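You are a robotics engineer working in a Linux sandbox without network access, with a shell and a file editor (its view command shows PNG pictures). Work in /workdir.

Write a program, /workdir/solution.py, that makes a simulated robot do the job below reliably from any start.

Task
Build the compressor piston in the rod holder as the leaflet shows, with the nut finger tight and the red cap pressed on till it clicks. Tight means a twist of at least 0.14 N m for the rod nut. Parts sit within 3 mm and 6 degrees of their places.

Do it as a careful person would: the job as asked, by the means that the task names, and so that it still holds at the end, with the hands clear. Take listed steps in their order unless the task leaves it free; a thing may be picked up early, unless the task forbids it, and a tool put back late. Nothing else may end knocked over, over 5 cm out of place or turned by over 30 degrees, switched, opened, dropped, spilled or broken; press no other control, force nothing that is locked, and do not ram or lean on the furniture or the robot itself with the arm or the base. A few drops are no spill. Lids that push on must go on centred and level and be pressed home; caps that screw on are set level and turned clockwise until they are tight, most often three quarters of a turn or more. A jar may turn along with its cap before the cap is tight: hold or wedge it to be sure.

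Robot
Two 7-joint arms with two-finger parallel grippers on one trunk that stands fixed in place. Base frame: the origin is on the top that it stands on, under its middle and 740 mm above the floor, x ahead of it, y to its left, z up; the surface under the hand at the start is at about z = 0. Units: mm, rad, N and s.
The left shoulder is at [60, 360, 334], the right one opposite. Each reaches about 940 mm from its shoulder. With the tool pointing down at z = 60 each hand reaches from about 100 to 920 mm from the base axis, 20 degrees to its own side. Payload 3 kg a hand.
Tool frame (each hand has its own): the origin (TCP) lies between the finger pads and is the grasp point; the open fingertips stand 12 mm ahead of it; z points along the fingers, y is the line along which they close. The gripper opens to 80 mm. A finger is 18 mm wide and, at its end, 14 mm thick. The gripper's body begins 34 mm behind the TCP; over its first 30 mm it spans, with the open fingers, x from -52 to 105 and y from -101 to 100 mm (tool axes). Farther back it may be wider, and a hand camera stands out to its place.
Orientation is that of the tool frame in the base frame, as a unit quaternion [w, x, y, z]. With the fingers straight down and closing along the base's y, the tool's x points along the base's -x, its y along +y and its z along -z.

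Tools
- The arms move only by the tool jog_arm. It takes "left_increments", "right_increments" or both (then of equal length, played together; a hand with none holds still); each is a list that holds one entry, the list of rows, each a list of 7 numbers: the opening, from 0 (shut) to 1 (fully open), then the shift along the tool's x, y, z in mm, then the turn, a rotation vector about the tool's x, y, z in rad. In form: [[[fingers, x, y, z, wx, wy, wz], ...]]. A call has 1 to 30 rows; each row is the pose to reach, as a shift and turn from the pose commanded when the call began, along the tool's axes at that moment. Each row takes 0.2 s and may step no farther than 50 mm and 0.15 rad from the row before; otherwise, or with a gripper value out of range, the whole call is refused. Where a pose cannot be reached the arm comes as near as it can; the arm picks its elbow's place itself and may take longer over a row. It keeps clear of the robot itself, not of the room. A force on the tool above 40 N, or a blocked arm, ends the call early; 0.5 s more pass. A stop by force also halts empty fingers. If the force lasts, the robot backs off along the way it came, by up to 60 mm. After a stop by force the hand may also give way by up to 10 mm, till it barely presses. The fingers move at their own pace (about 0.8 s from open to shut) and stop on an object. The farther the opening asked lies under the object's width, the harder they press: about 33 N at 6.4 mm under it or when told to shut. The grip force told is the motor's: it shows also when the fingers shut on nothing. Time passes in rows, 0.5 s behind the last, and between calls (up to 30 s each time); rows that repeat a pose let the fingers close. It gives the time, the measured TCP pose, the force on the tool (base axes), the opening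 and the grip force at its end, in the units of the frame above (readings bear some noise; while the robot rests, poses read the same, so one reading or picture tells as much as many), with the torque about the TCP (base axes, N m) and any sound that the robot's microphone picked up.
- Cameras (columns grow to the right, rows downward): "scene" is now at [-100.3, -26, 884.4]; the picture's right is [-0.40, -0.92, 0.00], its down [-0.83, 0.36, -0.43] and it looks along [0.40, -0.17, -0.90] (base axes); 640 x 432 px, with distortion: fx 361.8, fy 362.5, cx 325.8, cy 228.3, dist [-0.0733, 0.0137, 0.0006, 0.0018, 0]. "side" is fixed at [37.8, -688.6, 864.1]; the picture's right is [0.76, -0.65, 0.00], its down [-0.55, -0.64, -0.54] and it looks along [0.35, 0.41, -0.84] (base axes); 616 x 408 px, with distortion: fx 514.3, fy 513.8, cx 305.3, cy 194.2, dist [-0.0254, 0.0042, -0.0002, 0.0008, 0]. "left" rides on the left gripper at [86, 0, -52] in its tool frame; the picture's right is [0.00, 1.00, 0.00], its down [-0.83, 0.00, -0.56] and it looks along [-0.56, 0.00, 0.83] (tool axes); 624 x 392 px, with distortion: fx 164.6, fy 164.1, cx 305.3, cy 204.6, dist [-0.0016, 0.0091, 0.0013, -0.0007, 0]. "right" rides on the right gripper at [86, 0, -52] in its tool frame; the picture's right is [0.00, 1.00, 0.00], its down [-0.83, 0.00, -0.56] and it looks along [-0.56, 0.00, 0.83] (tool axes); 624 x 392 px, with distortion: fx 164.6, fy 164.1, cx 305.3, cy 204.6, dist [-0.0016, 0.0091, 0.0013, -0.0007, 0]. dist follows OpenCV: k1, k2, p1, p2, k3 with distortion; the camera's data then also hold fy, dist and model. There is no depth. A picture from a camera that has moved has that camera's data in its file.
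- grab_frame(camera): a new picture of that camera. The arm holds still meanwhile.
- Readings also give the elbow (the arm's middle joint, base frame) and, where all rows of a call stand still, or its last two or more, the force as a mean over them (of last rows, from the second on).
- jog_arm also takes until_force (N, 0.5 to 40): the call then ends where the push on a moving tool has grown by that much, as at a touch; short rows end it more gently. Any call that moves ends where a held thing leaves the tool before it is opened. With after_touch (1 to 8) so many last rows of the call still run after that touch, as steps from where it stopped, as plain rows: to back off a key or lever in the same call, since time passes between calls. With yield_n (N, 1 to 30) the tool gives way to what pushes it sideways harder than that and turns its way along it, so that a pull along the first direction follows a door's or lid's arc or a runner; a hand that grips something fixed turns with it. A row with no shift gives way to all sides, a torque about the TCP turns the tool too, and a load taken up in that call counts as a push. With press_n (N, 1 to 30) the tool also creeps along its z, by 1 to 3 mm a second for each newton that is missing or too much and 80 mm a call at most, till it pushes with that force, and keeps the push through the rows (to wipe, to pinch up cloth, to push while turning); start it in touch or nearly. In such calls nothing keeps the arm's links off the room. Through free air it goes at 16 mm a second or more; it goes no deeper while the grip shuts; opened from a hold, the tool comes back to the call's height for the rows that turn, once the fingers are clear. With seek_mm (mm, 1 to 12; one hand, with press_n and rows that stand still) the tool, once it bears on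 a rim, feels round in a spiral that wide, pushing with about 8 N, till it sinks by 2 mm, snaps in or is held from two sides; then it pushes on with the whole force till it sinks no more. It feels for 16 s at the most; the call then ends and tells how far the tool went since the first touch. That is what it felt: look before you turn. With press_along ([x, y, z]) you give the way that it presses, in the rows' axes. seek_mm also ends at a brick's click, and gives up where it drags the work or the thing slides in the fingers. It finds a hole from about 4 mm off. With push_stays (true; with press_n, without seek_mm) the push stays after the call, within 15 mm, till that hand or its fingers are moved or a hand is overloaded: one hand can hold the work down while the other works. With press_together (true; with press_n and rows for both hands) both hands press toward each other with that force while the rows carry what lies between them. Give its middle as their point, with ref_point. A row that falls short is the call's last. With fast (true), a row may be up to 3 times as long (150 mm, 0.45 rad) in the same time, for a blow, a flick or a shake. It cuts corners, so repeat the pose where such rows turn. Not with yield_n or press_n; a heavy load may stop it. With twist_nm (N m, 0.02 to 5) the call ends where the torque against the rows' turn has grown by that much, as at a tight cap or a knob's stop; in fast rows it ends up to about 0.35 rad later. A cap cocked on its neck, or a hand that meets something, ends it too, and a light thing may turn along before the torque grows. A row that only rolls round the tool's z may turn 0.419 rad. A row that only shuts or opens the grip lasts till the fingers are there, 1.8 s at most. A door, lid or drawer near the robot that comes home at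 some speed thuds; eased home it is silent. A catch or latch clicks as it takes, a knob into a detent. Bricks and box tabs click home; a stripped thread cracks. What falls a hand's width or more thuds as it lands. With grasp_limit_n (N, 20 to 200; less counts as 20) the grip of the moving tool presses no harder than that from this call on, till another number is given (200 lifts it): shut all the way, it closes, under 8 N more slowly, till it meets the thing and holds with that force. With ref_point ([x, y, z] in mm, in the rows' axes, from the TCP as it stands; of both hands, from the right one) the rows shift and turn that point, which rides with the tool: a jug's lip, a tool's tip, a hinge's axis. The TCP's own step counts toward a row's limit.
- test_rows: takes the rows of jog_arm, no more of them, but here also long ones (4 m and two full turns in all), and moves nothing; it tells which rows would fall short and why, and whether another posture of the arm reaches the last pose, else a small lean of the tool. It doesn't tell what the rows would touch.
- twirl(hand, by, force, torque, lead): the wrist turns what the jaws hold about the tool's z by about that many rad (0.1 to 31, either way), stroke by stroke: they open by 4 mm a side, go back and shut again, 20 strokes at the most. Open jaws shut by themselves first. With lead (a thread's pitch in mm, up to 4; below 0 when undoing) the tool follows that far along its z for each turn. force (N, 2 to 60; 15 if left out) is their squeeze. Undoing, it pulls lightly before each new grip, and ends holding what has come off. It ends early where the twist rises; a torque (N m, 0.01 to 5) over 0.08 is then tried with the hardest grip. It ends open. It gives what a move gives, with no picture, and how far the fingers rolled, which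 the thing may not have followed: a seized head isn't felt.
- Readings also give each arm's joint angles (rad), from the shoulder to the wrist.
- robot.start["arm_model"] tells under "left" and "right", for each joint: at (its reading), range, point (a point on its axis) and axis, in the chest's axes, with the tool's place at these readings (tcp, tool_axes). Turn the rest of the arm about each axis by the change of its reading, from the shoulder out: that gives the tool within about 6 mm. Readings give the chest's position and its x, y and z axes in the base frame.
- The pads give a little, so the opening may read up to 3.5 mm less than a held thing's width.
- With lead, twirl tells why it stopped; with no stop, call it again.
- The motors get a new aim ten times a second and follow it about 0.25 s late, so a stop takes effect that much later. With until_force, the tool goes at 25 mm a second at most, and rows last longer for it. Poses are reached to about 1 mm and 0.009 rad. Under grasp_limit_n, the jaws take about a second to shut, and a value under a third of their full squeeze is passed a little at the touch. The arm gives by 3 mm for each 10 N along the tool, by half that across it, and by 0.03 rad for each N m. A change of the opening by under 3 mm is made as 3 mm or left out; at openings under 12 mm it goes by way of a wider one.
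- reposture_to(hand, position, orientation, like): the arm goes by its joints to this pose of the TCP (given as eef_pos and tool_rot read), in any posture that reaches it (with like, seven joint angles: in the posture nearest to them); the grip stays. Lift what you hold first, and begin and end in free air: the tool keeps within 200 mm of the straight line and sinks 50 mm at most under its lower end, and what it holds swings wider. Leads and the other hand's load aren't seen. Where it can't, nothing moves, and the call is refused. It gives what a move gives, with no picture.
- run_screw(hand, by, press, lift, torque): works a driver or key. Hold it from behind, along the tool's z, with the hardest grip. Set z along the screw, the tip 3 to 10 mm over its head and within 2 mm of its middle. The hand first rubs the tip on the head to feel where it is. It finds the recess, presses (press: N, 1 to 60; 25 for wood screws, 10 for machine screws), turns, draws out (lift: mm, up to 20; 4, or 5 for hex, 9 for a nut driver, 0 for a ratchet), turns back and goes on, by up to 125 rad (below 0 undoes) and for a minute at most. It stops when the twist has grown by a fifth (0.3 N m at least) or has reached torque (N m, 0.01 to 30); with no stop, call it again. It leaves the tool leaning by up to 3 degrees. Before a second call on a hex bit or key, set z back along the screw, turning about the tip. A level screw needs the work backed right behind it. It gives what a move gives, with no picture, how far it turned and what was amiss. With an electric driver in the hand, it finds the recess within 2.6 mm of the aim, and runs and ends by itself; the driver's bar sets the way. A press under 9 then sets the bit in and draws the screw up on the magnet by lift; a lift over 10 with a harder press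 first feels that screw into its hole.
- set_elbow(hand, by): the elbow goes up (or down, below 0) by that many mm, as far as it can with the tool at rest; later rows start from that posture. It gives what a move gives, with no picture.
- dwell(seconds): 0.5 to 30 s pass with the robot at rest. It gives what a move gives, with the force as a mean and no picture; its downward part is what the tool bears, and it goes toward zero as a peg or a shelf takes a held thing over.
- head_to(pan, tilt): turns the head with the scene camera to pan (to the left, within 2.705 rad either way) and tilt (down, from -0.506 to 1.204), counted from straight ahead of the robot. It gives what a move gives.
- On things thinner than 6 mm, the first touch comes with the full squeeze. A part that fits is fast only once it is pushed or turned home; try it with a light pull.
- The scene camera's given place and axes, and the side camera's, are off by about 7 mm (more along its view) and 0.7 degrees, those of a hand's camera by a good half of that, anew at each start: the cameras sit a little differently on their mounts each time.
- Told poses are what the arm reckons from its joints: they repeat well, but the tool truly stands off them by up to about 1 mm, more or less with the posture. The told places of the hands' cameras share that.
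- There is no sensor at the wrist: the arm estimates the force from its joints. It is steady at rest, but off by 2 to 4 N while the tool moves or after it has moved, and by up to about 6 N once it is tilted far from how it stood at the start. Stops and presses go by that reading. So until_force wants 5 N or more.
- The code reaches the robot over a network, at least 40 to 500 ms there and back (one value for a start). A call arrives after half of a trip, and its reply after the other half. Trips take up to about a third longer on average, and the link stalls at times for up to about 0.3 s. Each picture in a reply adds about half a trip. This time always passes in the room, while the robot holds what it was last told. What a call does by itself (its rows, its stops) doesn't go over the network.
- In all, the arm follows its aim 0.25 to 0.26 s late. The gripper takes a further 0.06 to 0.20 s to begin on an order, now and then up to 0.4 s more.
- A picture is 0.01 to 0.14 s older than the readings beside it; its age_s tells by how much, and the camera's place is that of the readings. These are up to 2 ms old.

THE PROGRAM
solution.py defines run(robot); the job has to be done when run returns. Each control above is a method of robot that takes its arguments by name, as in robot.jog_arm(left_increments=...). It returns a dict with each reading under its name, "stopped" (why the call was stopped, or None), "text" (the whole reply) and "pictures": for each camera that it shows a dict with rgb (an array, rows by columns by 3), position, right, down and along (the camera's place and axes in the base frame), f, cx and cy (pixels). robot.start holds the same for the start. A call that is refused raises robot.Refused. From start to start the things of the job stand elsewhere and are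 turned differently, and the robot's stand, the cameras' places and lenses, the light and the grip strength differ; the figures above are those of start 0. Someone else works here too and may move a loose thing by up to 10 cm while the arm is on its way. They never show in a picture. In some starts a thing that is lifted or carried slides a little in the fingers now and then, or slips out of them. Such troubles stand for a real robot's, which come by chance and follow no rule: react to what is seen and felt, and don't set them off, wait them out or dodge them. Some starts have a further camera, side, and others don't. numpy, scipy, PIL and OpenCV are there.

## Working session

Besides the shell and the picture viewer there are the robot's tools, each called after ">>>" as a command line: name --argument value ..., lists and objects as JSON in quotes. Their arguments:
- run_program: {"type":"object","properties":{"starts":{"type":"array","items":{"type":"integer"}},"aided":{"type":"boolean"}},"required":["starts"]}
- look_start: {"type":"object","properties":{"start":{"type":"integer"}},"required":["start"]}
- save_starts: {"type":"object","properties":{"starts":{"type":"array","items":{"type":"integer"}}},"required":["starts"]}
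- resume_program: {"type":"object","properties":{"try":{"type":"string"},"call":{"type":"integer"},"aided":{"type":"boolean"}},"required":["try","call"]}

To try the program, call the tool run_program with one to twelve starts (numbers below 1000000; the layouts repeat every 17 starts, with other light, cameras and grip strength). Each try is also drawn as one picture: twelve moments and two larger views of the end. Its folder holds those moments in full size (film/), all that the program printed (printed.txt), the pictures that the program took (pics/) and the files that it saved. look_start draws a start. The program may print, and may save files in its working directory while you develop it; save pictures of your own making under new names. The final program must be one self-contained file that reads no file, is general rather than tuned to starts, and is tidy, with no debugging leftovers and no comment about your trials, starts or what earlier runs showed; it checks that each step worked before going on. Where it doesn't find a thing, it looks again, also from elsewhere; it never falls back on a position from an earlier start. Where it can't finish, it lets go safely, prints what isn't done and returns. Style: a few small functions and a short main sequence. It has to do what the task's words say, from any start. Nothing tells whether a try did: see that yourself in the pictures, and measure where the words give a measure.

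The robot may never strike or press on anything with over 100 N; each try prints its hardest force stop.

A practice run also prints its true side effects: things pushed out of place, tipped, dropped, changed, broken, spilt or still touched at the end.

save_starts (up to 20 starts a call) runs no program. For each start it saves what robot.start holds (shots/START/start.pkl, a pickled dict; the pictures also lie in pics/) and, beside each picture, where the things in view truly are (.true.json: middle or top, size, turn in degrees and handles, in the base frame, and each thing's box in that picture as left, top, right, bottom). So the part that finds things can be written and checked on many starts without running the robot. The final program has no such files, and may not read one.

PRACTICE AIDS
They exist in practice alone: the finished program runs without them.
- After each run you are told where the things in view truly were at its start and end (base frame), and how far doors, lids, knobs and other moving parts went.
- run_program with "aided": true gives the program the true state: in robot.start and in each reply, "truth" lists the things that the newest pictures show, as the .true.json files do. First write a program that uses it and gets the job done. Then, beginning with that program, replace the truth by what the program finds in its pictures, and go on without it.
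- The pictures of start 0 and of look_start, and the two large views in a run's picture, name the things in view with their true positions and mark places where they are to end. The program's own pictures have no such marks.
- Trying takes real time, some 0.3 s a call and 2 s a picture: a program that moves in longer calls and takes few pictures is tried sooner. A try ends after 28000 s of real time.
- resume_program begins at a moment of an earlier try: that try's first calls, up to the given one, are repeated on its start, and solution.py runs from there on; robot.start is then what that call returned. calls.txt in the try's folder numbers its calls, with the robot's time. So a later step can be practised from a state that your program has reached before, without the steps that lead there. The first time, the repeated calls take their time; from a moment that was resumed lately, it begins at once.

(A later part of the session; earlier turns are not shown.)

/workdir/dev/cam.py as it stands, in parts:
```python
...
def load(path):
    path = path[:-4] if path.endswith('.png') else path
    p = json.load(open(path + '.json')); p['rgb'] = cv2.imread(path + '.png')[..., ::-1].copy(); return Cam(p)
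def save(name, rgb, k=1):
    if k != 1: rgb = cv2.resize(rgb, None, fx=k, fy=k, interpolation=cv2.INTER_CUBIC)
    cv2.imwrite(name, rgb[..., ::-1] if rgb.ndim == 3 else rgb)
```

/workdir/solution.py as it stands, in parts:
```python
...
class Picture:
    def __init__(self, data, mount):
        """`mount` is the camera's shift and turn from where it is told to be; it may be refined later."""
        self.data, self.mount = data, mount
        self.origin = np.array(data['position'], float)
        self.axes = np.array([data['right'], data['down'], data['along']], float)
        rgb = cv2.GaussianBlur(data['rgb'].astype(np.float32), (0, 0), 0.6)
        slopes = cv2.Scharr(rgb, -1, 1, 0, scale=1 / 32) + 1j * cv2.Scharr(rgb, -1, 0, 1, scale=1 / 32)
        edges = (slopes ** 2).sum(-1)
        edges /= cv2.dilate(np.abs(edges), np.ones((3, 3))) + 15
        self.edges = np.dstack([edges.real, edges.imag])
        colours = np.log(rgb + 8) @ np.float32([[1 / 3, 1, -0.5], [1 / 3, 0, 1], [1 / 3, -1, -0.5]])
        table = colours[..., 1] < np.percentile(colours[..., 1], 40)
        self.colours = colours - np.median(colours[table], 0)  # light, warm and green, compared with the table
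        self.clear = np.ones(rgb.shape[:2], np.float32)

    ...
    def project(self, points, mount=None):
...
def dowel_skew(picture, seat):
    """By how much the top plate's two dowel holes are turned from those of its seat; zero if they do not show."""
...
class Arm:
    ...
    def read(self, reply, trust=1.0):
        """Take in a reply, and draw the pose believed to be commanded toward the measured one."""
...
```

>>> run_program --starts '[1026,1027,1028,1029,1030,1031,1032,1033,1034,1035,1036,1037]' --aided false

```text
start 1026: the program ran to its end; ended at 1106 s after 507 calls; force stops 0; side effects: none; picture: runs/072_start1026/film.png
truly, at the start (base frame, mm): piston rod middle [450.0, 479.0, 103.0], turned -103.0 degrees; bottom plate middle [320.0, 329.0, 10.0], turned -75.0 degrees; rider band middle [160.0, -48.0, 6.0], turned -95.0 degrees; ring carrier middle [228.0, 220.0, 7.0], turned -105.0 degrees; scraper ring middle [343.0, 42.0, 4.0], turned -80.0 degrees; ring carrier middle [232.0, 378.0, 7.0], turned -83.0 degrees; sealing ring middle [234.0, 94.0, 4.0], turned -104.0 degrees; ring carrier middle [232.0, 568.0, 7.0], turned -123.0 degrees; sealing ring middle [260.0, 9.0, 4.0], turned -85.0 degrees; band carrier middle [314.0, 410.0, 9.0], turned -86.0 degrees; rider band middle [302.0, -78.0, 6.0], turned -64.0 degrees; dowel pin middle [438.0, 431.0, 21.0], turned -103.0 degrees; dowel pin middle [431.0, 402.0, 21.0], turned -103.0 degrees; top plate middle [326.0, 505.0, 5.0], turned -97.0 degrees; rod washer middle [424.0, 370.0, 20.0], turned -103.0 degrees; rod nut middle [387.0, 125.0, 6.0], turned -90.0 degrees
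truly, at the end (base frame, mm): piston rod middle [360.0, 220.0, 103.0], turned -91.0 degrees; bottom plate middle [360.0, 220.0, 90.0], turned -138.0 degrees; rider band middle [359.0, 220.0, 151.0], turned -68.0 degrees; ring carrier middle [360.0, 220.0, 107.0], turned -33.0 degrees; scraper ring middle [360.0, 220.0, 109.0], turned -8.0 degrees; ring carrier middle [360.0, 220.0, 133.0], turned -101.0 degrees; sealing ring middle [360.0, 220.0, 122.0], turned -92.0 degrees; ring carrier middle [360.0, 220.0, 120.0], turned 173.0 degrees; sealing ring middle [360.0, 220.0, 136.0], turned -58.0 degrees; band carrier middle [360.0, 220.0, 149.0], turned -91.0 degrees; rider band middle [360.0, 220.0, 94.0], turned -66.0 degrees; dowel pin middle [359.0, 203.0, 155.0], turned 59.0 degrees; dowel pin middle [360.0, 236.0, 155.0], turned -134.0 degrees; top plate middle [360.0, 220.0, 162.0], turned 89.0 degrees; rod washer middle [360.0, 220.0, 169.0], turned -151.0 degrees; rod nut middle [360.0, 220.0, 177.0], turned -22.0 degrees
top plate: it is not where it was
The piston is built.

start 1027: the program ran to its end; ended at 1119 s after 511 calls; force stops 0; side effects: none; picture: runs/072_start1027/film.png
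truly, at the start (base frame, mm): piston rod middle [490.0, 357.0, 103.0], turned -108.0 degrees; bottom plate middle [347.0, 352.0, 10.0], turned -89.0 degrees; rider band middle [200.0, -101.0, 6.0], turned -67.0 degrees; ring carrier middle [169.0, 271.0, 7.0], turned -53.0 degrees; scraper ring middle [366.0, 12.0, 4.0], turned -85.0 degrees; ring carrier middle [187.0, 366.0, 7.0], turned -128.0 degrees; sealing ring middle [183.0, 170.0, 4.0], turned -60.0 degrees; ring carrier middle [178.0, 483.0, 7.0], turned -108.0 degrees; sealing ring middle [271.0, 18.0, 4.0], turned -86.0 degrees; band carrier middle [415.0, 469.0, 9.0], turned -77.0 degrees; rider band middle [329.0, -85.0, 6.0], turned -96.0 degrees; dowel pin middle [474.0, 309.0, 21.0], turned -108.0 degrees; dowel pin middle [465.0, 281.0, 21.0], turned -108.0 degrees; top plate middle [343.0, 561.0, 5.0], turned -93.0 degrees; rod washer middle [455.0, 250.0, 20.0], turned -108.0 degrees; rod nut middle [268.0, 156.0, 6.0], turned -55.0 degrees
truly, at the end (base frame, mm): piston rod middle [360.0, 220.0, 103.0], turned -90.0 degrees; bottom plate middle [360.0, 220.0, 90.0], turned -120.0 degrees; rider band middle [360.0, 220.0, 151.0], turned -57.0 degrees; ring carrier middle [360.0, 220.0, 107.0], turned -39.0 degrees; scraper ring middle [360.0, 220.0, 109.0], turned 5.0 degrees; ring carrier middle [360.0, 220.0, 120.0], turned -114.0 degrees; sealing ring middle [360.0, 220.0, 122.0], turned -31.0 degrees; ring carrier middle [360.0, 220.0, 133.0], turned -169.0 degrees; sealing ring middle [360.0, 220.0, 136.0], turned -72.0 degrees; band carrier middle [360.0, 220.0, 149.0], turned -93.0 degrees; rider band middle [360.0, 220.0, 94.0], turned -81.0 degrees; dowel pin middle [359.0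, 203.0, 155.0], turned -61.0 degrees; top plate middle [360.0, 220.0, 162.0], turned -92.0 degrees; rod washer middle [360.0, 220.0, 169.0], turned 178.0 degrees; rod nut middle [360.0, 220.0, 177.0], turned -24.0 degrees; thread cap middle [360.0, 220.0, 193.0], turned -45.0 degrees
top plate: it is not where it was
The piston is built.

start 1028: the program ran to its end; ended at 1043 s after 510 calls; force stops 0; side effects: none; picture: runs/072_start1028/film.png
truly, at the start (base frame, mm): piston rod middle [474.0, 389.0, 103.0], turned -96.0 degrees; bottom plate middle [257.0, 240.0, 10.0], turned -112.0 degrees; rider band middle [151.0, -23.0, 6.0], turned -105.0 degrees; ring carrier middle [178.0, 219.0, 7.0], turned -93.0 degrees; scraper ring middle [368.0, -7.0, 4.0], turned -109.0 degrees; ring carrier middle [222.0, 389.0, 7.0], turned -112.0 degrees; sealing ring middle [180.0, 107.0, 4.0], turned -98.0 degrees; sealing ring middle [260.0, 23.0, 4.0], turned -67.0 degrees; band carrier middle [319.0, 382.0, 9.0], turned -64.0 degrees; rider band middle [259.0, -103.0, 6.0], turned -67.0 degrees; dowel pin middle [470.0, 339.0, 21.0], turned -96.0 degrees; dowel pin middle [467.0, 309.0, 21.0], turned -96.0 degrees; top plate middle [390.0, 506.0, 5.0], turned -59.0 degrees; rod washer middle [464.0, 277.0, 20.0], turned -96.0 degrees; rod nut middle [260.0, 116.0, 6.0], turned -118.0 degrees; thread cap middle [326.0, 72.0, 7.0], turned -59.0 degrees
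truly, at the end (base frame, mm): piston rod middle [360.0, 220.0, 103.0], turned -90.0 degrees; bottom plate middle [360.0, 220.0, 90.0], turned -39.0 degrees; rider band middle [359.0, 220.0, 94.0], turned -92.0 degrees; ring carrier middle [360.0, 220.0, 107.0], turned -65.0 degrees; scraper ring middle [360.0, 220.0, 109.0], turned -19.0 degrees; ring carrier middle [360.0, 220.0, 120.0], turned -159.0 degrees; sealing ring middle [360.0, 220.0, 122.0], turned -56.0 degrees; sealing ring middle [359.0, 220.0, 136.0], turned -84.0 degrees; band carrier middle [360.0, 220.0, 149.0], turned -92.0 degrees; rider band middle [360.0, 220.0, 151.0], turned -42.0 degrees; dowel pin middle [359.0, 204.0, 155.0], turned -51.0 degrees; dowel pin middle [360.0, 237.0, 155.0], turned -81.0 degrees; top plate middle [360.0, 220.0, 162.0], turned -92.0 degrees; rod washer middle [360.0, 220.0, 169.0], turned -160.0 degrees; rod nut middle [360.0, 220.0, 177.0], turned -84.0 degrees; thread cap middle [360.0, 220.0, 193.0], turned -29.0 degrees
scraper ring: it is not where it was
The piston is built.

start 1029: the program ran to its end; ended at 1210 s after 526 calls; force stops 0; side effects: none; picture: runs/072_start1029/film.png
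truly, at the start (base frame, mm): piston rod middle [520.0, 476.0, 103.0], turned -105.0 degrees; bottom plate middle [278.0, 261.0, 10.0], turned -96.0 degrees; rider band middle [257.0, -71.0, 6.0], turned -63.0 degrees; ring carrier middle [177.0, 213.0, 7.0], turned -91.0 degrees; scraper ring middle [361.0, 0.0, 4.0], turned -109.0 degrees; ring carrier middle [210.0, 396.0, 7.0], turned -83.0 degrees; sealing ring middle [206.0, 131.0, 4.0], turned -70.0 degrees; ring carrier middle [150.0, 504.0, 7.0], turned -64.0 degrees; sealing ring middle [210.0, 39.0, 4.0], turned -117.0 degrees; band carrier middle [362.0, 334.0, 9.0], turned -64.0 degrees; rider band middle [404.0, -102.0, 6.0], turned -100.0 degrees; dowel pin middle [507.0, 428.0, 21.0], turned -105.0 degrees; dowel pin middle [499.0, 399.0, 21.0], turned -105.0 degrees; top plate middle [331.0, 431.0, 5.0], turned -73.0 degrees; rod washer middle [491.0, 368.0, 20.0], turned -105.0 degrees; rod nut middle [407.0, 132.0, 6.0], turned -66.0 degrees
truly, at the end (base frame, mm): piston rod middle [360.0, 220.0, 103.0], turned -90.0 degrees; bottom plate middle [360.0, 220.0, 90.0], turned -94.0 degrees; rider band middle [360.0, 220.0, 94.0], turned -50.0 degrees; ring carrier middle [360.0, 220.0, 107.0], turned -93.0 degrees; scraper ring middle [360.0, 220.0, 109.0], turned -50.0 degrees; ring carrier middle [360.0, 220.0, 120.0], turned -130.0 degrees; sealing ring middle [360.0, 220.0, 122.0], turned -73.0 degrees; ring carrier middle [360.0, 220.0, 133.0], turned -170.0 degrees; sealing ring middle [360.0, 220.0, 136.0], turned -89.0 degrees; band carrier middle [360.0, 220.0, 149.0], turned -92.0 degrees; rider band middle [360.0, 220.0, 151.0], turned 2.0 degrees; dowel pin middle [359.0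, 203.0, 155.0], turned 33.0 degrees; top plate middle [360.0, 220.0, 162.0], turned -91.0 degrees; rod washer middle [360.0, 220.0, 169.0], turned -153.0 degrees; rod nut middle [360.0, 220.0, 177.0], turned -13.0 degrees; thread cap middle [360.0, 220.0, 193.0], turned -14.0 degrees
bottom plate: it is not where it was
The piston is built.

start 1030: the program ran to its end; ended at 1278 s after 536 calls; force stops 0; side effects: none; picture: runs/072_start1030/film.png
truly, at the start (base frame, mm): piston rod middle [504.0, 354.0, 103.0], turned -99.0 degrees; bottom plate middle [356.0, 344.0, 10.0], turned -64.0 degrees; rider band middle [146.0, -23.0, 6.0], turned -124.0 degrees; ring carrier middle [233.0, 335.0, 7.0], turned -71.0 degrees; scraper ring middle [335.0, 39.0, 4.0], turned -80.0 degrees; ring carrier middle [261.0, 429.0, 7.0], turned -85.0 degrees; sealing ring middle [248.0, 219.0, 4.0], turned -78.0 degrees; ring carrier middle [169.0, 505.0, 7.0], turned -67.0 degrees; sealing ring middle [256.0, 46.0, 4.0], turned -97.0 degrees; band carrier middle [431.0, 448.0, 9.0], turned -69.0 degrees; rider band middle [258.0, -102.0, 6.0], turned -74.0 degrees; dowel pin middle [496.0, 305.0, 21.0], turned -99.0 degrees; dowel pin middle [491.0, 275.0, 21.0], turned -99.0 degrees; top plate middle [277.0, 530.0, 5.0], turned -68.0 degrees; rod washer middle [486.0, 244.0, 20.0], turned -99.0 degrees; rod nut middle [249.0, 109.0, 6.0], turned -79.0 degrees
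truly, at the end (base frame, mm): piston rod middle [360.0, 220.0, 103.0], turned -91.0 degrees; bottom plate middle [360.0, 220.0, 90.0], turned -126.0 degrees; rider band middle [360.0, 220.0, 94.0], turned -105.0 degrees; ring carrier middle [360.0, 220.0, 120.0], turned -104.0 degrees; scraper ring middle [360.0, 219.0, 109.0], turned -77.0 degrees; ring carrier middle [360.0, 220.0, 107.0], turned -117.0 degrees; sealing ring middle [360.0, 220.0, 122.0], turned 9.0 degrees; ring carrier middle [360.0, 220.0, 133.0], turned -145.0 degrees; sealing ring middle [360.0, 220.0, 136.0], turned -66.0 degrees; band carrier middle [360.0, 220.0, 149.0], turned -90.0 degrees; rider band middle [360.0, 220.0, 151.0], turned -39.0 degrees; dowel pin middle [360.0, 203.0, 156.0], turned 147.0 degrees; dowel pin middle [359.0, 236.0, 156.0], turned -78.0 degrees; top plate middle [360.0, 220.0, 162.0], turned -87.0 degrees; rod washer middle [359.0, 220.0, 169.0], turned 136.0 degrees; rod nut middle [360.0, 220.0, 177.0], turned -79.0 degrees
The piston is built.

start 1031: the program ran to its end; ended at 1034 s after 490 calls; force stops 0; side effects: none; picture: runs/072_start1031/film.png
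truly, at the start (base frame, mm): piston rod middle [518.0, 338.0, 103.0], turned -70.0 degrees; bottom plate middle [270.0, 205.0, 10.0], turned -103.0 degrees; rider band middle [220.0, -76.0, 6.0], turned -74.0 degrees; ring carrier middle [190.0, 221.0, 7.0], turned -85.0 degrees; scraper ring middle [378.0, -17.0, 4.0], turned -56.0 degrees; ring carrier middle [261.0, 422.0, 7.0], turned -124.0 degrees; sealing ring middle [182.0, 119.0, 4.0], turned -97.0 degrees; ring carrier middle [369.0, 427.0, 7.0], turned -56.0 degrees; sealing ring middle [241.0, 19.0, 4.0], turned -111.0 degrees; band carrier middle [400.0, 343.0, 9.0], turned -93.0 degrees; rider band middle [355.0, -126.0, 6.0], turned -95.0 degrees; dowel pin middle [535.0, 291.0, 21.0], turned -70.0 degrees; dowel pin middle [545.0, 263.0, 21.0], turned -70.0 degrees; top plate middle [277.0, 520.0, 5.0], turned -56.0 degrees; rod washer middle [555.0, 233.0, 20.0], turned -70.0 degrees; rod nut middle [301.0, 116.0, 6.0], turned -76.0 degrees
truly, at the end (base frame, mm): piston rod middle [360.0, 220.0, 103.0], turned -91.0 degrees; bottom plate middle [360.0, 220.0, 90.0], turned 6.0 degrees; rider band middle [361.0, 220.0, 94.0], turned -44.0 degrees; ring carrier middle [360.0, 220.0, 133.0], turned -40.0 degrees; scraper ring middle [361.0, 220.0, 109.0], turned 33.0 degrees; ring carrier middle [360.0, 220.0, 120.0], turned -155.0 degrees; sealing ring middle [361.0, 220.0, 122.0], turned -83.0 degrees; ring carrier middle [360.0, 220.0, 107.0], turned -117.0 degrees; sealing ring middle [361.0, 220.0, 136.0], turned -82.0 degrees; band carrier middle [360.0, 220.0, 149.0], turned -90.0 degrees; rider band middle [361.0, 220.0, 151.0], turned -6.0 degrees; dowel pin middle [360.0, 237.0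, 155.0], turned -145.0 degrees; dowel pin middle [360.0, 204.0, 155.0], turned 63.0 degrees; top plate middle [360.0, 220.0, 162.0], turned -90.0 degrees; rod washer middle [361.0, 220.0, 169.0], turned -147.0 degrees; rod nut middle [360.0, 220.0, 177.0], turned 33.0 degrees
The piston is built.

start 1032: the program ran to its end; ended at 1189 s after 553 calls; force stops 0; side effects: none; picture: runs/072_start1032/film.png
truly, at the start (base frame, mm): piston rod middle [416.0, 442.0, 103.0], turned -69.0 degrees; bottom plate middle [258.0, 259.0, 10.0], turned -64.0 degrees; rider band middle [150.0, -8.0, 6.0], turned -97.0 degrees; ring carrier middle [170.0, 260.0, 7.0], turned -77.0 degrees; scraper ring middle [381.0, -2.0, 4.0], turned -130.0 degrees; ring carrier middle [185.0, 430.0, 7.0], turned -104.0 degrees; sealing ring middle [225.0, 135.0, 4.0], turned -92.0 degrees; ring carrier middle [217.0, 531.0, 7.0], turned -83.0 degrees; sealing ring middle [255.0, 9.0, 4.0], turned -87.0 degrees; band carrier middle [318.0, 375.0, 9.0], turned -79.0 degrees; rider band middle [341.0, -111.0, 6.0], turned -106.0 degrees; dowel pin middle [434.0, 395.0, 21.0], turned -69.0 degrees; dowel pin middle [445.0, 367.0, 21.0], turned -69.0 degrees; top plate middle [314.0, 493.0, 5.0], turned -63.0 degrees; rod washer middle [457.0, 337.0, 20.0], turned -69.0 degrees; rod nut middle [469.0, 231.0, 6.0], turned -64.0 degrees
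truly, at the end (base frame, mm): piston rod middle [360.0, 220.0, 103.0], turned -90.0 degrees; bottom plate middle [360.0, 220.0, 90.0], turned -140.0 degrees; rider band middle [360.0, 220.0, 94.0], turned -68.0 degrees; ring carrier middle [360.0, 220.0, 120.0], turned -62.0 degrees; scraper ring middle [360.0, 221.0, 109.0], turned -40.0 degrees; ring carrier middle [360.0, 220.0, 133.0], turned -134.0 degrees; sealing ring middle [360.0, 221.0, 122.0], turned -47.0 degrees; ring carrier middle [360.0, 220.0, 107.0], turned -143.0 degrees; sealing ring middle [360.0, 221.0, 136.0], turned -58.0 degrees; band carrier middle [360.0, 220.0, 149.0], turned -88.0 degrees; rider band middle [360.0, 220.0, 151.0], turned -76.0 degrees; dowel pin middle [360.0, 204.0, 155.0], turned 102.0 degrees; dowel pin middle [359.0, 237.0, 156.0], turned -83.0 degrees; top plate middle [360.0, 220.0, 162.0], turned -88.0 degrees; rod washer middle [359.0, 220.0, 169.0], turned -68.0 degrees; rod nut middle [360.0, 220.0, 177.0], turned 173.0 degrees
nut: it is not between the fingers
The piston is built.

start 1033: the program ran to its end; ended at 1064 s after 521 calls; force stops 0; side effects: none; picture: runs/072_start1033/film.png
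truly, at the start (base frame, mm): piston rod middle [453.0, 444.0, 103.0], turned -86.0 degrees; bottom plate middle [313.0, 344.0, 10.0], turned -90.0 degrees; rider band middle [148.0, -66.0, 6.0], turned -52.0 degrees; ring carrier middle [265.0, 200.0, 7.0], turned -119.0 degrees; scraper ring middle [359.0, -6.0, 4.0], turned -86.0 degrees; ring carrier middle [204.0, 337.0, 7.0], turned -72.0 degrees; sealing ring middle [165.0, 234.0, 4.0], turned -92.0 degrees; ring carrier middle [208.0, 452.0, 7.0], turned -74.0 degrees; sealing ring middle [198.0, 109.0, 4.0], turned -75.0 degrees; band carrier middle [351.0, 429.0, 9.0], turned -96.0 degrees; rider band middle [274.0, -114.0, 6.0], turned -104.0 degrees; dowel pin middle [456.0, 394.0, 21.0], turned -86.0 degrees; dowel pin middle [458.0, 364.0, 21.0], turned -86.0 degrees; top plate middle [231.0, 538.0, 5.0], turned -123.0 degrees; rod washer middle [460.0, 332.0, 20.0], turned -86.0 degrees; rod nut middle [336.0, 85.0, 6.0], turned -53.0 degrees
truly, at the end (base frame, mm): piston rod middle [360.0, 220.0, 103.0], turned -90.0 degrees; bottom plate middle [360.0, 220.0, 90.0], turned -118.0 degrees; rider band middle [360.0, 220.0, 151.0], turned -10.0 degrees; ring carrier middle [360.0, 220.0, 107.0], turned -45.0 degrees; scraper ring middle [360.0, 220.0, 109.0], turned -13.0 degrees; ring carrier middle [360.0, 220.0, 120.0], turned -100.0 degrees; sealing ring middle [360.0, 220.0, 136.0], turned -65.0 degrees; ring carrier middle [360.0, 220.0, 133.0], turned -120.0 degrees; sealing ring middle [360.0, 221.0, 122.0], turned -32.0 degrees; band carrier middle [360.0, 220.0, 149.0], turned 88.0 degrees; rider band middle [360.0, 220.0, 94.0], turned -107.0 degrees; dowel pin middle [359.0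, 204.0, 155.0], turned 74.0 degrees; dowel pin middle [360.0, 236.0, 155.0], turned -125.0 degrees; top plate middle [360.0, 220.0, 162.0], turned 89.0 degrees; rod washer middle [359.0, 220.0, 169.0], turned -150.0 degrees; rod nut middle [360.0, 220.0, 177.0], turned -86.0 degrees
The piston is built.

start 1034: the program ran to its end; ended at 1286 s after 630 calls; force stops 0; side effects: none; picture: runs/072_start1034/film.png
truly, at the start (base frame, mm): piston rod middle [488.0, 76.0, 103.0], turned -94.0 degrees; bottom plate middle [231.0, -169.0, 10.0], turned -68.0 degrees; rider band middle [222.0, -479.0, 6.0], turned -120.0 degrees; ring carrier middle [243.0, -68.0, 7.0], turned -101.0 degrees; scraper ring middle [397.0, -393.0, 4.0], turned -106.0 degrees; ring carrier middle [136.0, -66.0, 7.0], turned -80.0 degrees; sealing ring middle [192.0, -260.0, 4.0], turned -71.0 degrees; ring carrier middle [212.0, 50.0, 7.0], turned -59.0 degrees; sealing ring middle [300.0, -370.0, 4.0], turned -69.0 degrees; band carrier middle [338.0, 9.0, 9.0], turned -60.0 degrees; rider band middle [396.0, -490.0, 6.0], turned -99.0 degrees; dowel pin middle [485.0, 26.0, 21.0], turned -94.0 degrees; dowel pin middle [483.0, -4.0, 21.0], turned -94.0 degrees; top plate middle [306.0, 146.0, 5.0], turned -109.0 degrees; rod washer middle [481.0, -36.0, 20.0], turned -94.0 degrees; rod nut middle [294.0, -225.0, 6.0], turned -84.0 degrees
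truly, at the end (base frame, mm): piston rod middle [360.0, -180.0, 103.0], turned -91.0 degrees; bottom plate middle [360.0, -180.0, 90.0], turned -117.0 degrees; rider band middle [360.0, -180.0, 151.0], turned -46.0 degrees; ring carrier middle [360.0, -180.0, 107.0], turned -167.0 degrees; scraper ring middle [360.0, -180.0, 109.0], turned -21.0 degrees; ring carrier middle [360.0, -180.0, 120.0], turned -85.0 degrees; sealing ring middle [360.0, -180.0, 136.0], turned -90.0 degrees; ring carrier middle [360.0, -180.0, 133.0], turned -79.0 degrees; sealing ring middle [360.0, -180.0, 122.0], turned -57.0 degrees; band carrier middle [360.0, -180.0, 149.0], turned -91.0 degrees; rider band middle [360.0, -180.0, 94.0], turned 93.0 degrees; dowel pin middle [360.0, -197.0, 155.0], turned -48.0 degrees; dowel pin middle [361.0, -164.0, 155.0], turned 118.0 degrees; top plate middle [360.0, -180.0, 162.0], turned 87.0 degrees; rod washer middle [360.0, -180.0, 169.0], turned -113.0 degrees; rod nut middle [360.0, -180.0, 177.0], turned -119.0 degrees
ring carrier: the arm stopped: stopped in row 5 (right hand): the held thing left the tool; the commanded pose is now the measured one
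rider band: the arm stopped: stopped in row 6 (right hand): the held thing left the tool; the commanded pose is now the measured one
dowel pin: it is not between the fingers
The piston is built.

start 1035: the program ran to its end; ended at 1205 s after 546 calls; force stops 0; side effects: none; picture: runs/072_start1035/film.png
truly, at the start (base frame, mm): piston rod middle [494.0, 346.0, 103.0], turned -85.0 degrees; bottom plate middle [401.0, 328.0, 10.0], turned -80.0 degrees; rider band middle [164.0, -68.0, 6.0], turned -117.0 degrees; ring carrier middle [212.0, 251.0, 7.0], turned -61.0 degrees; scraper ring middle [430.0, -3.0, 4.0], turned -65.0 degrees; ring carrier middle [238.0, 412.0, 7.0], turned -54.0 degrees; sealing ring middle [205.0, 160.0, 4.0], turned -75.0 degrees; ring carrier middle [222.0, 556.0, 7.0], turned -85.0 degrees; sealing ring middle [176.0, 36.0, 4.0], turned -107.0 degrees; band carrier middle [431.0, 452.0, 9.0], turned -122.0 degrees; rider band middle [274.0, -97.0, 6.0], turned -98.0 degrees; dowel pin middle [499.0, 296.0, 21.0], turned -85.0 degrees; top plate middle [338.0, 511.0, 5.0], turned -118.0 degrees; rod washer middle [505.0, 234.0, 20.0], turned -85.0 degrees; rod nut middle [363.0, 75.0, 6.0], turned -99.0 degrees; thread cap middle [458.0, 117.0, 7.0], turned -83.0 degrees
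truly, at the end (base frame, mm): piston rod middle [360.0, 220.0, 103.0], turned -91.0 degrees; bottom plate middle [360.0, 220.0, 90.0], turned 159.0 degrees; rider band middle [360.0, 220.0, 151.0], turned -104.0 degrees; ring carrier middle [360.0, 220.0, 120.0], turned -2.0 degrees; scraper ring middle [361.0, 220.0, 109.0], turned 39.0 degrees; ring carrier middle [360.0, 220.0, 133.0], turned -85.0 degrees; sealing ring middle [360.0, 220.0, 122.0], turned -46.0 degrees; ring carrier middle [360.0, 220.0, 107.0], turned -160.0 degrees; sealing ring middle [361.0, 220.0, 136.0], turned -64.0 degrees; band carrier middle [360.0, 220.0, 149.0], turned -90.0 degrees; rider band middle [361.0, 220.0, 94.0], turned -90.0 degrees; dowel pin middle [360.0, 203.0, 155.0], turned 165.0 degrees; top plate middle [360.0, 220.0, 162.0], turned -91.0 degrees; rod washer middle [360.0, 220.0, 169.0], turned -161.0 degrees; rod nut middle [360.0, 220.0, 177.0], turned -131.0 degrees; thread cap middle [360.0, 220.0, 193.0], turned -8.0 degrees
rider band: it is not where it was
The piston is built.

start 1036: the program ran to its end; ended at 1072 s after 526 calls; force stops 0; side effects: none; picture: runs/072_start1036/film.png
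truly, at the start (base frame, mm): piston rod middle [513.0, 340.0, 103.0], turned -99.0 degrees; bottom plate middle [368.0, 343.0, 10.0], turned -70.0 degrees; rider band middle [145.0, -30.0, 6.0], turned -65.0 degrees; ring carrier middle [226.0, 244.0, 7.0], turned -105.0 degrees; scraper ring middle [389.0, 12.0, 4.0], turned -97.0 degrees; ring carrier middle [276.0, 393.0, 7.0], turned -121.0 degrees; sealing ring middle [263.0, 97.0, 4.0], turned -61.0 degrees; ring carrier middle [118.0, 463.0, 7.0], turned -93.0 degrees; sealing ring middle [176.0, 92.0, 4.0], turned -85.0 degrees; band carrier middle [405.0, 427.0, 9.0], turned -97.0 degrees; rider band middle [337.0, -96.0, 6.0], turned -107.0 degrees; dowel pin middle [501.0, 261.0, 21.0], turned -99.0 degrees; top plate middle [330.0, 538.0, 5.0], turned -80.0 degrees; rod washer middle [495.0, 229.0, 20.0], turned -99.0 degrees; rod nut middle [305.0, 167.0, 6.0], turned -79.0 degrees; thread cap middle [363.0, 97.0, 7.0], turned -82.0 degrees
truly, at the end (base frame, mm): piston rod middle [360.0, 220.0, 103.0], turned -91.0 degrees; bottom plate middle [360.0, 220.0, 90.0], turned -117.0 degrees; rider band middle [360.0, 220.0, 151.0], turned -38.0 degrees; ring carrier middle [360.0, 220.0, 107.0], turned -33.0 degrees; scraper ring middle [360.0, 220.0, 109.0], turned -9.0 degrees; ring carrier middle [360.0, 220.0, 120.0], turned -154.0 degrees; sealing ring middle [360.0, 220.0, 122.0], turned -34.0 degrees; ring carrier middle [360.0, 220.0, 133.0], turned -125.0 degrees; sealing ring middle [360.0, 220.0, 136.0], turned -70.0 degrees; band carrier middle [360.0, 220.0, 149.0], turned -92.0 degrees; rider band middle [360.0, 220.0, 94.0], turned -49.0 degrees; dowel pin middle [359.0, 204.0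, 155.0], turned 124.0 degrees; dowel pin middle [361.0, 237.0, 155.0], turned -82.0 degrees; top plate middle [360.0, 220.0, 162.0], turned -91.0 degrees; rod washer middle [360.0, 220.0, 169.0], turned -163.0 degrees; rod nut middle [360.0, 220.0, 177.0], turned 3.0 degrees
sealing ring: it is not where it was
The piston is built.

start 1037: the program ran to its end; ended at 1209 s after 564 calls; force stops 0; side effects: none; picture: runs/072_start1037/film.png
truly, at the start (base frame, mm): piston rod middle [528.0, 51.0, 103.0], turned -88.0 degrees; bottom plate middle [250.0, -138.0, 10.0], turned -68.0 degrees; rider band middle [255.0, -507.0, 6.0], turned -111.0 degrees; ring carrier middle [222.0, -47.0, 7.0], turned -96.0 degrees; scraper ring middle [389.0, -435.0, 4.0], turned -71.0 degrees; ring carrier middle [178.0, 35.0, 7.0], turned -78.0 degrees; sealing ring middle [179.0, -260.0, 4.0], turned -81.0 degrees; ring carrier middle [282.0, 39.0, 7.0], turned -114.0 degrees; sealing ring middle [213.0, -360.0, 4.0], turned -95.0 degrees; band carrier middle [369.0, 21.0, 9.0], turned -79.0 degrees; rider band middle [390.0, -526.0, 6.0], turned -98.0 degrees; dowel pin middle [529.0, 1.0, 21.0], turned -88.0 degrees; dowel pin middle [531.0, -29.0, 21.0], turned -88.0 degrees; top plate middle [336.0, 162.0, 5.0], turned -111.0 degrees; rod washer middle [532.0, -61.0, 20.0], turned -88.0 degrees; rod nut middle [269.0, -215.0, 6.0], turned -104.0 degrees
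truly, at the end (base frame, mm): piston rod middle [360.0, -180.0, 103.0], turned -91.0 degrees; bottom plate middle [360.0, -180.0, 90.0], turned -114.0 degrees; rider band middle [360.0, -180.0, 94.0], turned -83.0 degrees; ring carrier middle [360.0, -180.0, 107.0], turned -98.0 degrees; scraper ring middle [360.0, -180.0, 109.0], turned 77.0 degrees; ring carrier middle [360.0, -180.0, 133.0], turned -125.0 degrees; sealing ring middle [360.0, -180.0, 122.0], turned -83.0 degrees; ring carrier middle [360.0, -180.0, 120.0], turned -131.0 degrees; sealing ring middle [359.0, -180.0, 136.0], turned -97.0 degrees; band carrier middle [360.0, -180.0, 149.0], turned -90.0 degrees; rider band middle [360.0, -180.0, 151.0], turned 35.0 degrees; dowel pin middle [360.0, -196.0, 155.0], turned 49.0 degrees; dowel pin middle [360.0, -163.0, 155.0], turned 128.0 degrees; top plate middle [360.0, -180.0, 162.0], turned 89.0 degrees; rod washer middle [360.0, -180.0, 169.0], turned -121.0 degrees; rod nut middle [360.0, -180.0, 177.0], turned 36.0 degrees
band carrier: the arm stopped: stopped in row 4 (right hand): the held thing left the tool; the commanded pose is now the measured one
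The piston is built.
```

View /workdir/runs/072_start1034/film.png

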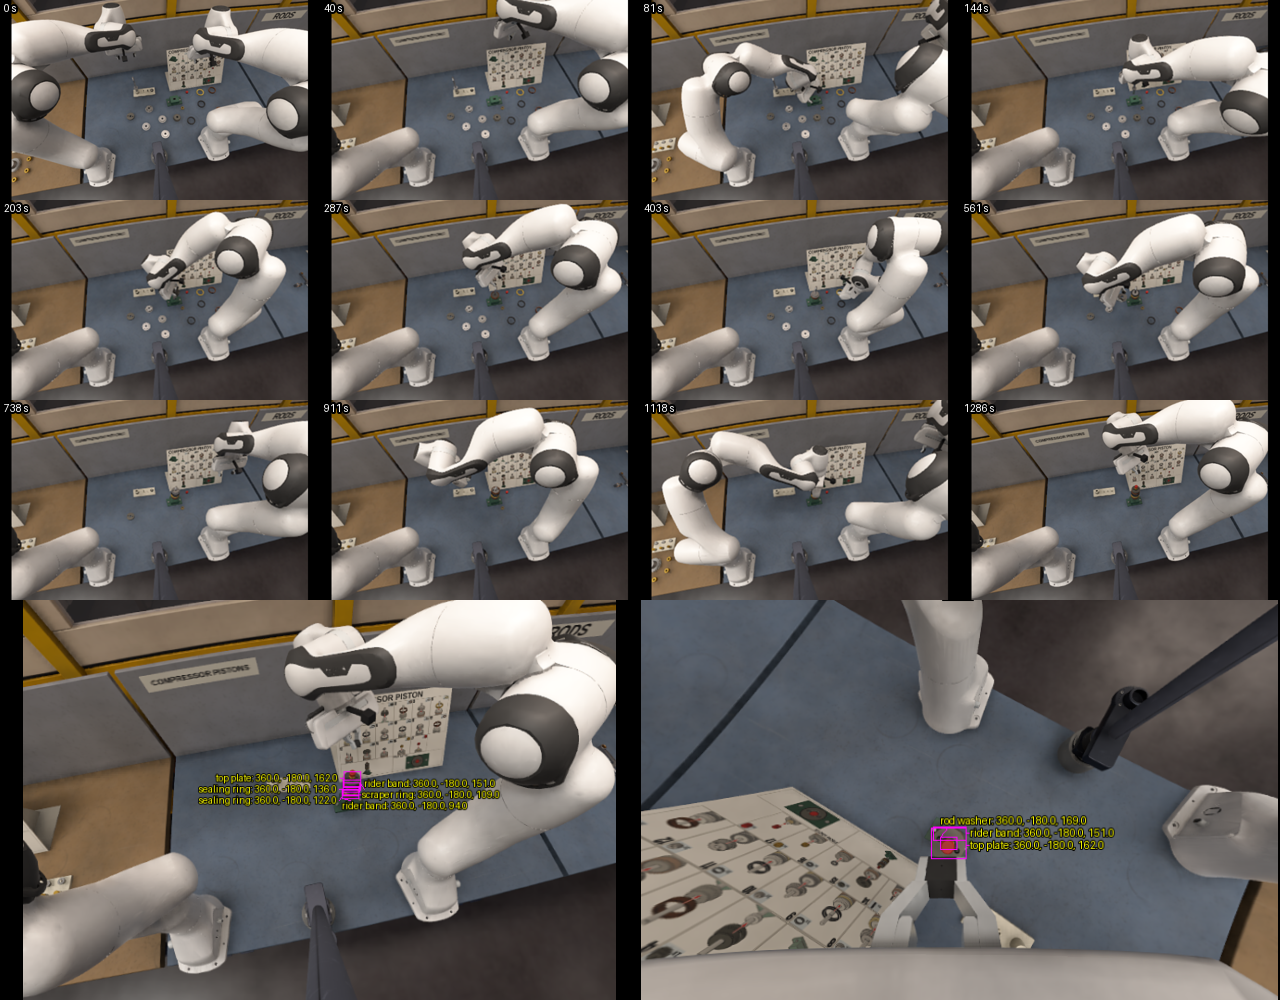

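```bash
cd /workdir; ls runs/072_start1034/film; ls runs/072_start1034/pics | tail -12; tail -12 runs/072_start1034/calls.txt; python -c "
from PIL import Image; import glob
for f in sorted(glob.glob('runs/072_start1034/film/*')): print(f, Image.open(f).size)"; for d in runs/072_*; do echo $d $(grep -c twirl $d/calls.txt); done
```

```text
00_0s.png
01_40s.png
02_81s.png
03_144s.png
04_203s.png
05_287s.png
06_403s.png
07_561s.png
08_738s.png
09_911s.png
10_1118s.png
11_1286s.png
623_left.json
623_left.png
630_left.json
630_left.png
647_left.json
647_left.png
665_right.json
665_right.png
669_right.json
669_right.png
678_right.json
678_right.png
619 1264.1 s jog_arm
620 1264.3 s grab_frame
621 1266.5 s jog_arm
622 1270.8 s jog_arm
623 1272.6 s jog_arm
624 1273.9 s jog_arm
625 1275.2 s jog_arm
626 1275.6 s test_rows
627 1277.9 s jog_arm
628 1283.1 s jog_arm
629 1284.2 s jog_arm
630 1285.5 s jog_arm
runs/072_start1034/film/00_0s.png (640, 400)
runs/072_start1034/film/01_40s.png (640, 400)
runs/072_start1034/film/02_81s.png (640, 400)
runs/072_start1034/film/03_144s.png (640, 400)
runs/072_start1034/film/04_203s.png (640, 400)
runs/072_start1034/film/05_287s.png (640, 400)
runs/072_start1034/film/06_403s.png (640, 400)
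runs/072_start1034/film/07_561s.png (640, 400)
runs/072_start1034/film/08_738s.png (640, 400)
runs/072_start1034/film/09_911s.png (640, 400)
runs/072_start1034/film/10_1118s.png (640, 400)
runs/072_start1034/film/11_1286s.png (640, 400)
runs/072_start1026 3
runs/072_start1027 3
runs/072_start1028 3
runs/072_start1029 3
runs/072_start1030 5
runs/072_start1031 3
runs/072_start1032 3
runs/072_start1033 2
runs/072_start1034 3
runs/072_start1035 3
runs/072_start1036 3
runs/072_start1037 3
```

```bash
cd /workdir; cat > /tmp/m.py <<'E'
import glob,json,re,numpy as np,cv2
from PIL import Image
exec(open('/workdir/solution.py').read())
ends=[];tops=[]
for d in sorted(glob.glob('/workdir/runs/072_*')):
    im=np.array(Image.open(d+'/film.png').convert('RGB'))
    e=cv2.resize(im[600:1000,640:1280],(420,262),interpolation=cv2.INTER_AREA); cv2.putText(e,d[-4:],(5,20),0,0.6,(255,255,255),2); ends.append(e)
    best=None
    for j in sorted(glob.glob(d+'/pics/*.json')):
        if 'true' in j: continue
        D=json.load(open(j)); p=np.array(D['position'])
        if abs(p[2]-260)<4 and abs(p[0]-360)<5 and min(abs(p[1]-220),abs(p[1]+180))<5: best=j,D
    j,D=best; D['rgb']=np.array(Image.open(j[:-5]+'.png').convert('RGB')); P=Picture(D,np.zeros(6)); y0=220 if D['position'][1]>0 else -180
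    c=P.project(np.array([360,y0,167.])); x,y=int(c.real),int(c.imag)
    t=cv2.resize(D['rgb'][y-65:y+65,x-65:x+65],(210,210),interpolation=cv2.INTER_CUBIC); s=np.degrees(dowel_skew(P,np.array([360,y0,157,-np.pi/2,0])))
    cv2.putText(t,'%s %.1f'%(d[-4:],s),(5,16),0,0.5,(255,255,255),1); tops.append(t); print(d,round(s,1))
A=np.concatenate([np.concatenate(ends[k:k+3],1) for k in range(0,12,3)]); B=np.concatenate([np.concatenate(tops[k:k+6],1) for k in (0,6)])
Image.fromarray(np.r_[A,B]).save('/workdir/v/end72.png')
E
python /tmp/m.py
```

```text
/workdir/runs/072_start1026 -0.0
/workdir/runs/072_start1027 -2.1
/workdir/runs/072_start1028 -2.4
/workdir/runs/072_start1029 -1.1
/workdir/runs/072_start1030 -5.3
/workdir/runs/072_start1031 -0.0
/workdir/runs/072_start1032 2.0
/workdir/runs/072_start1033 -3.3
/workdir/runs/072_start1034 -3.6
/workdir/runs/072_start1035 -0.4
/workdir/runs/072_start1036 -2.5
/workdir/runs/072_start1037 -0.0
```

View /workdir/v/end72.png

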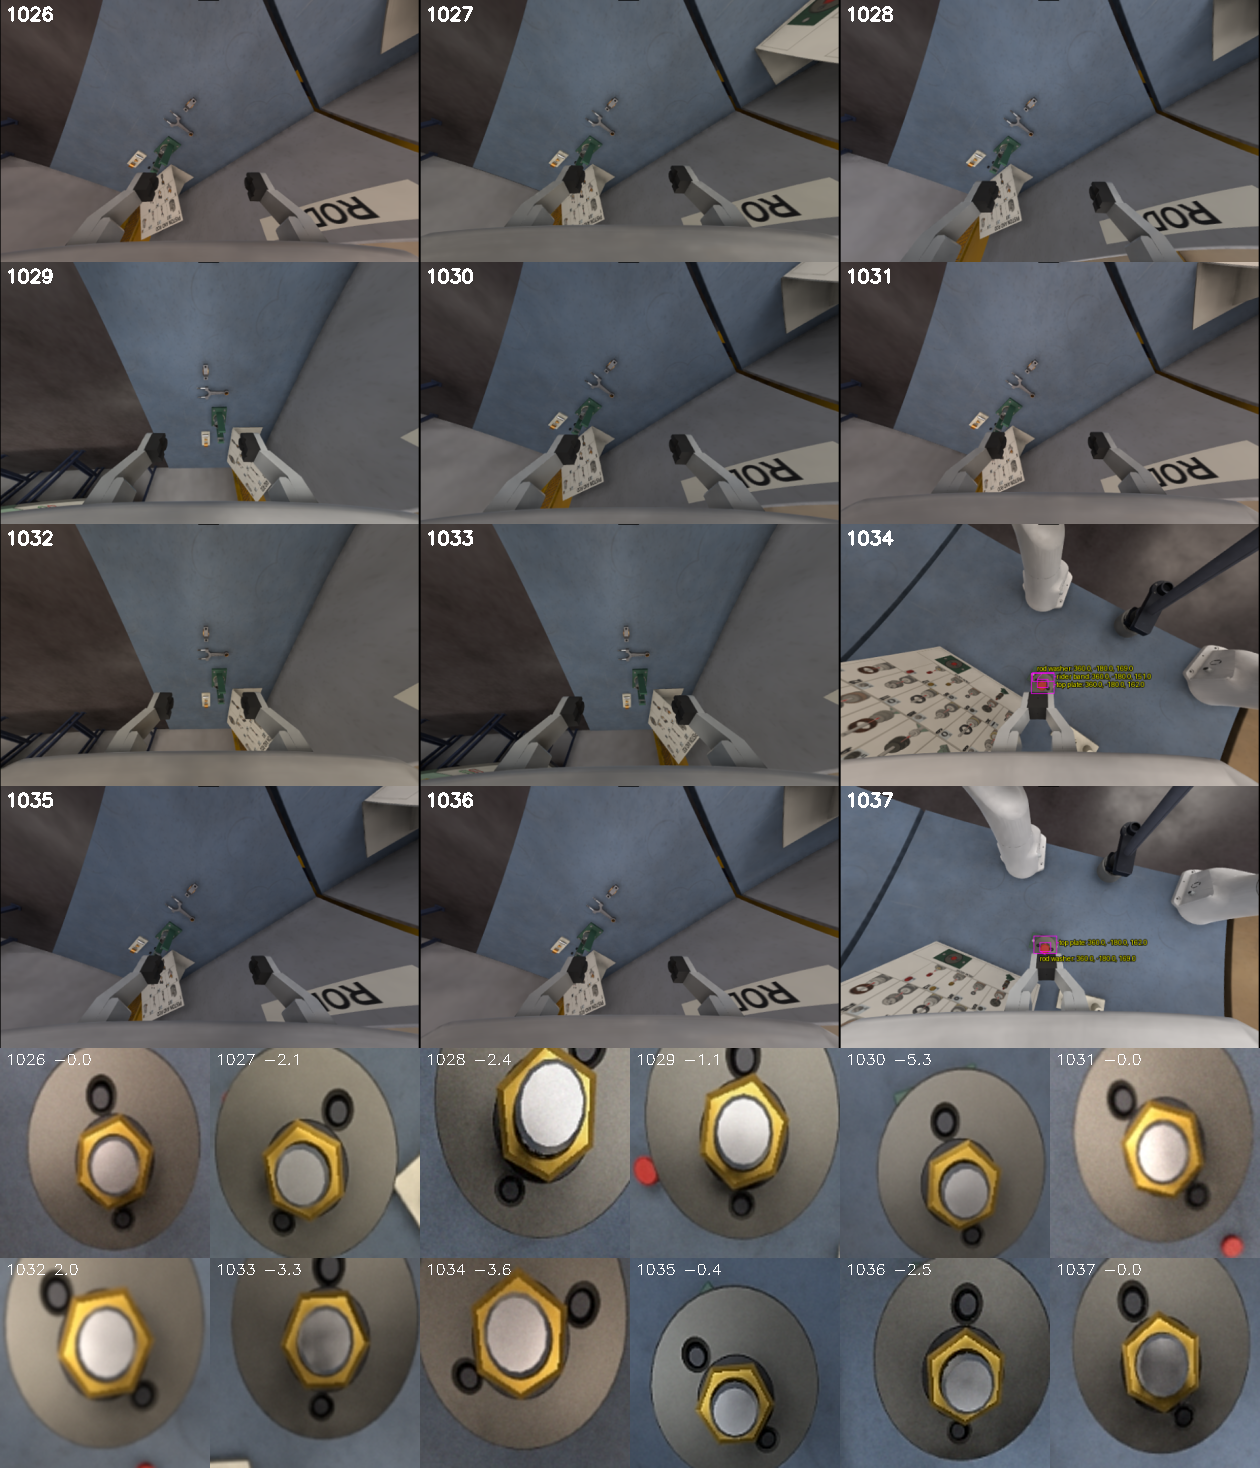

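```bash
cd /workdir; cat > /tmp/m.py <<'E'
import glob,json,re,numpy as np,cv2
from PIL import Image
exec(open('/workdir/solution.py').read())
ends=[]
for d in sorted(glob.glob('/workdir/runs/072_*')):
    f=sorted(glob.glob(d+'/film/*'))[-1]; im=np.array(Image.open(f).convert('RGB')).astype(int)
    red=np.float32((im[...,0]>120)&(im[...,0]>1.9*im[...,1])&(im[...,0]>1.9*im[...,2])); red[:120]=0; red[300:]=0; red[:,:180]=0; red[:,460:]=0
    y,x=np.unravel_index(cv2.GaussianBlur(red,(0,0),2).argmax(),red.shape)
    e=cv2.resize(np.uint8(im[max(y-45,0):y+55,max(x-50,0):x+50]),(315,315),interpolation=cv2.INTER_CUBIC); cv2.putText(e,d[-4:],(5,20),0,0.6,(255,255,255),2); ends.append(e)
    if '1030' in d:
      for j in sorted(glob.glob(d+'/pics/*.json')):
        if 'true' in j: continue
        D=json.load(open(j)); p=np.array(D['position'])
        if abs(p[2]-260)<4 and abs(p[0]-360)<5 and min(abs(p[1]-220),abs(p[1]+180))<5:
            D['rgb']=np.array(Image.open(j[:-5]+'.png').convert('RGB')); print(j,np.degrees(dowel_skew(Picture(D,np.zeros(6)),np.array([360,220,157,-np.pi/2,0]))))
Image.fromarray(np.concatenate([np.concatenate(ends[k:k+4],1) for k in range(0,12,4)])).save('/workdir/v/end72b.png')
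E
python /tmp/m.py; ls runs/072_start1030/pics/*.png | wc -l; grep -c grab_frame runs/072_start1030/calls.txt; ls runs/072_start1030/pics/*.png | tail -8; grep "twirl\|grab" runs/072_start1030/calls.txt | tail -14
```

```text
/workdir/runs/072_start1030/pics/526_left.json -4.733438330575523
/workdir/runs/072_start1030/pics/537_left.json 0.711712206035653
/workdir/runs/072_start1030/pics/562_left.json -5.25780916895472
75
71
runs/072_start1030/pics/490_left.png
runs/072_start1030/pics/497_left.png
runs/072_start1030/pics/526_left.png
runs/072_start1030/pics/537_left.png
runs/072_start1030/pics/562_left.png
runs/072_start1030/pics/572_left.png
runs/072_start1030/pics/575_left.png
runs/072_start1030/pics/582_left.png
433 873.7 s grab_frame
439 886.1 s grab_frame
446 897.2 s grab_frame
454 975.0 s twirl
455 1053.1 s twirl
468 1097.9 s twirl
473 1103.7 s grab_frame
478 1134.2 s twirl
483 1140.2 s grab_frame
502 1213.4 s twirl
507 1220.0 s grab_frame
516 1239.6 s grab_frame
519 1244.4 s grab_frame
526 1256.7 s grab_frame
```

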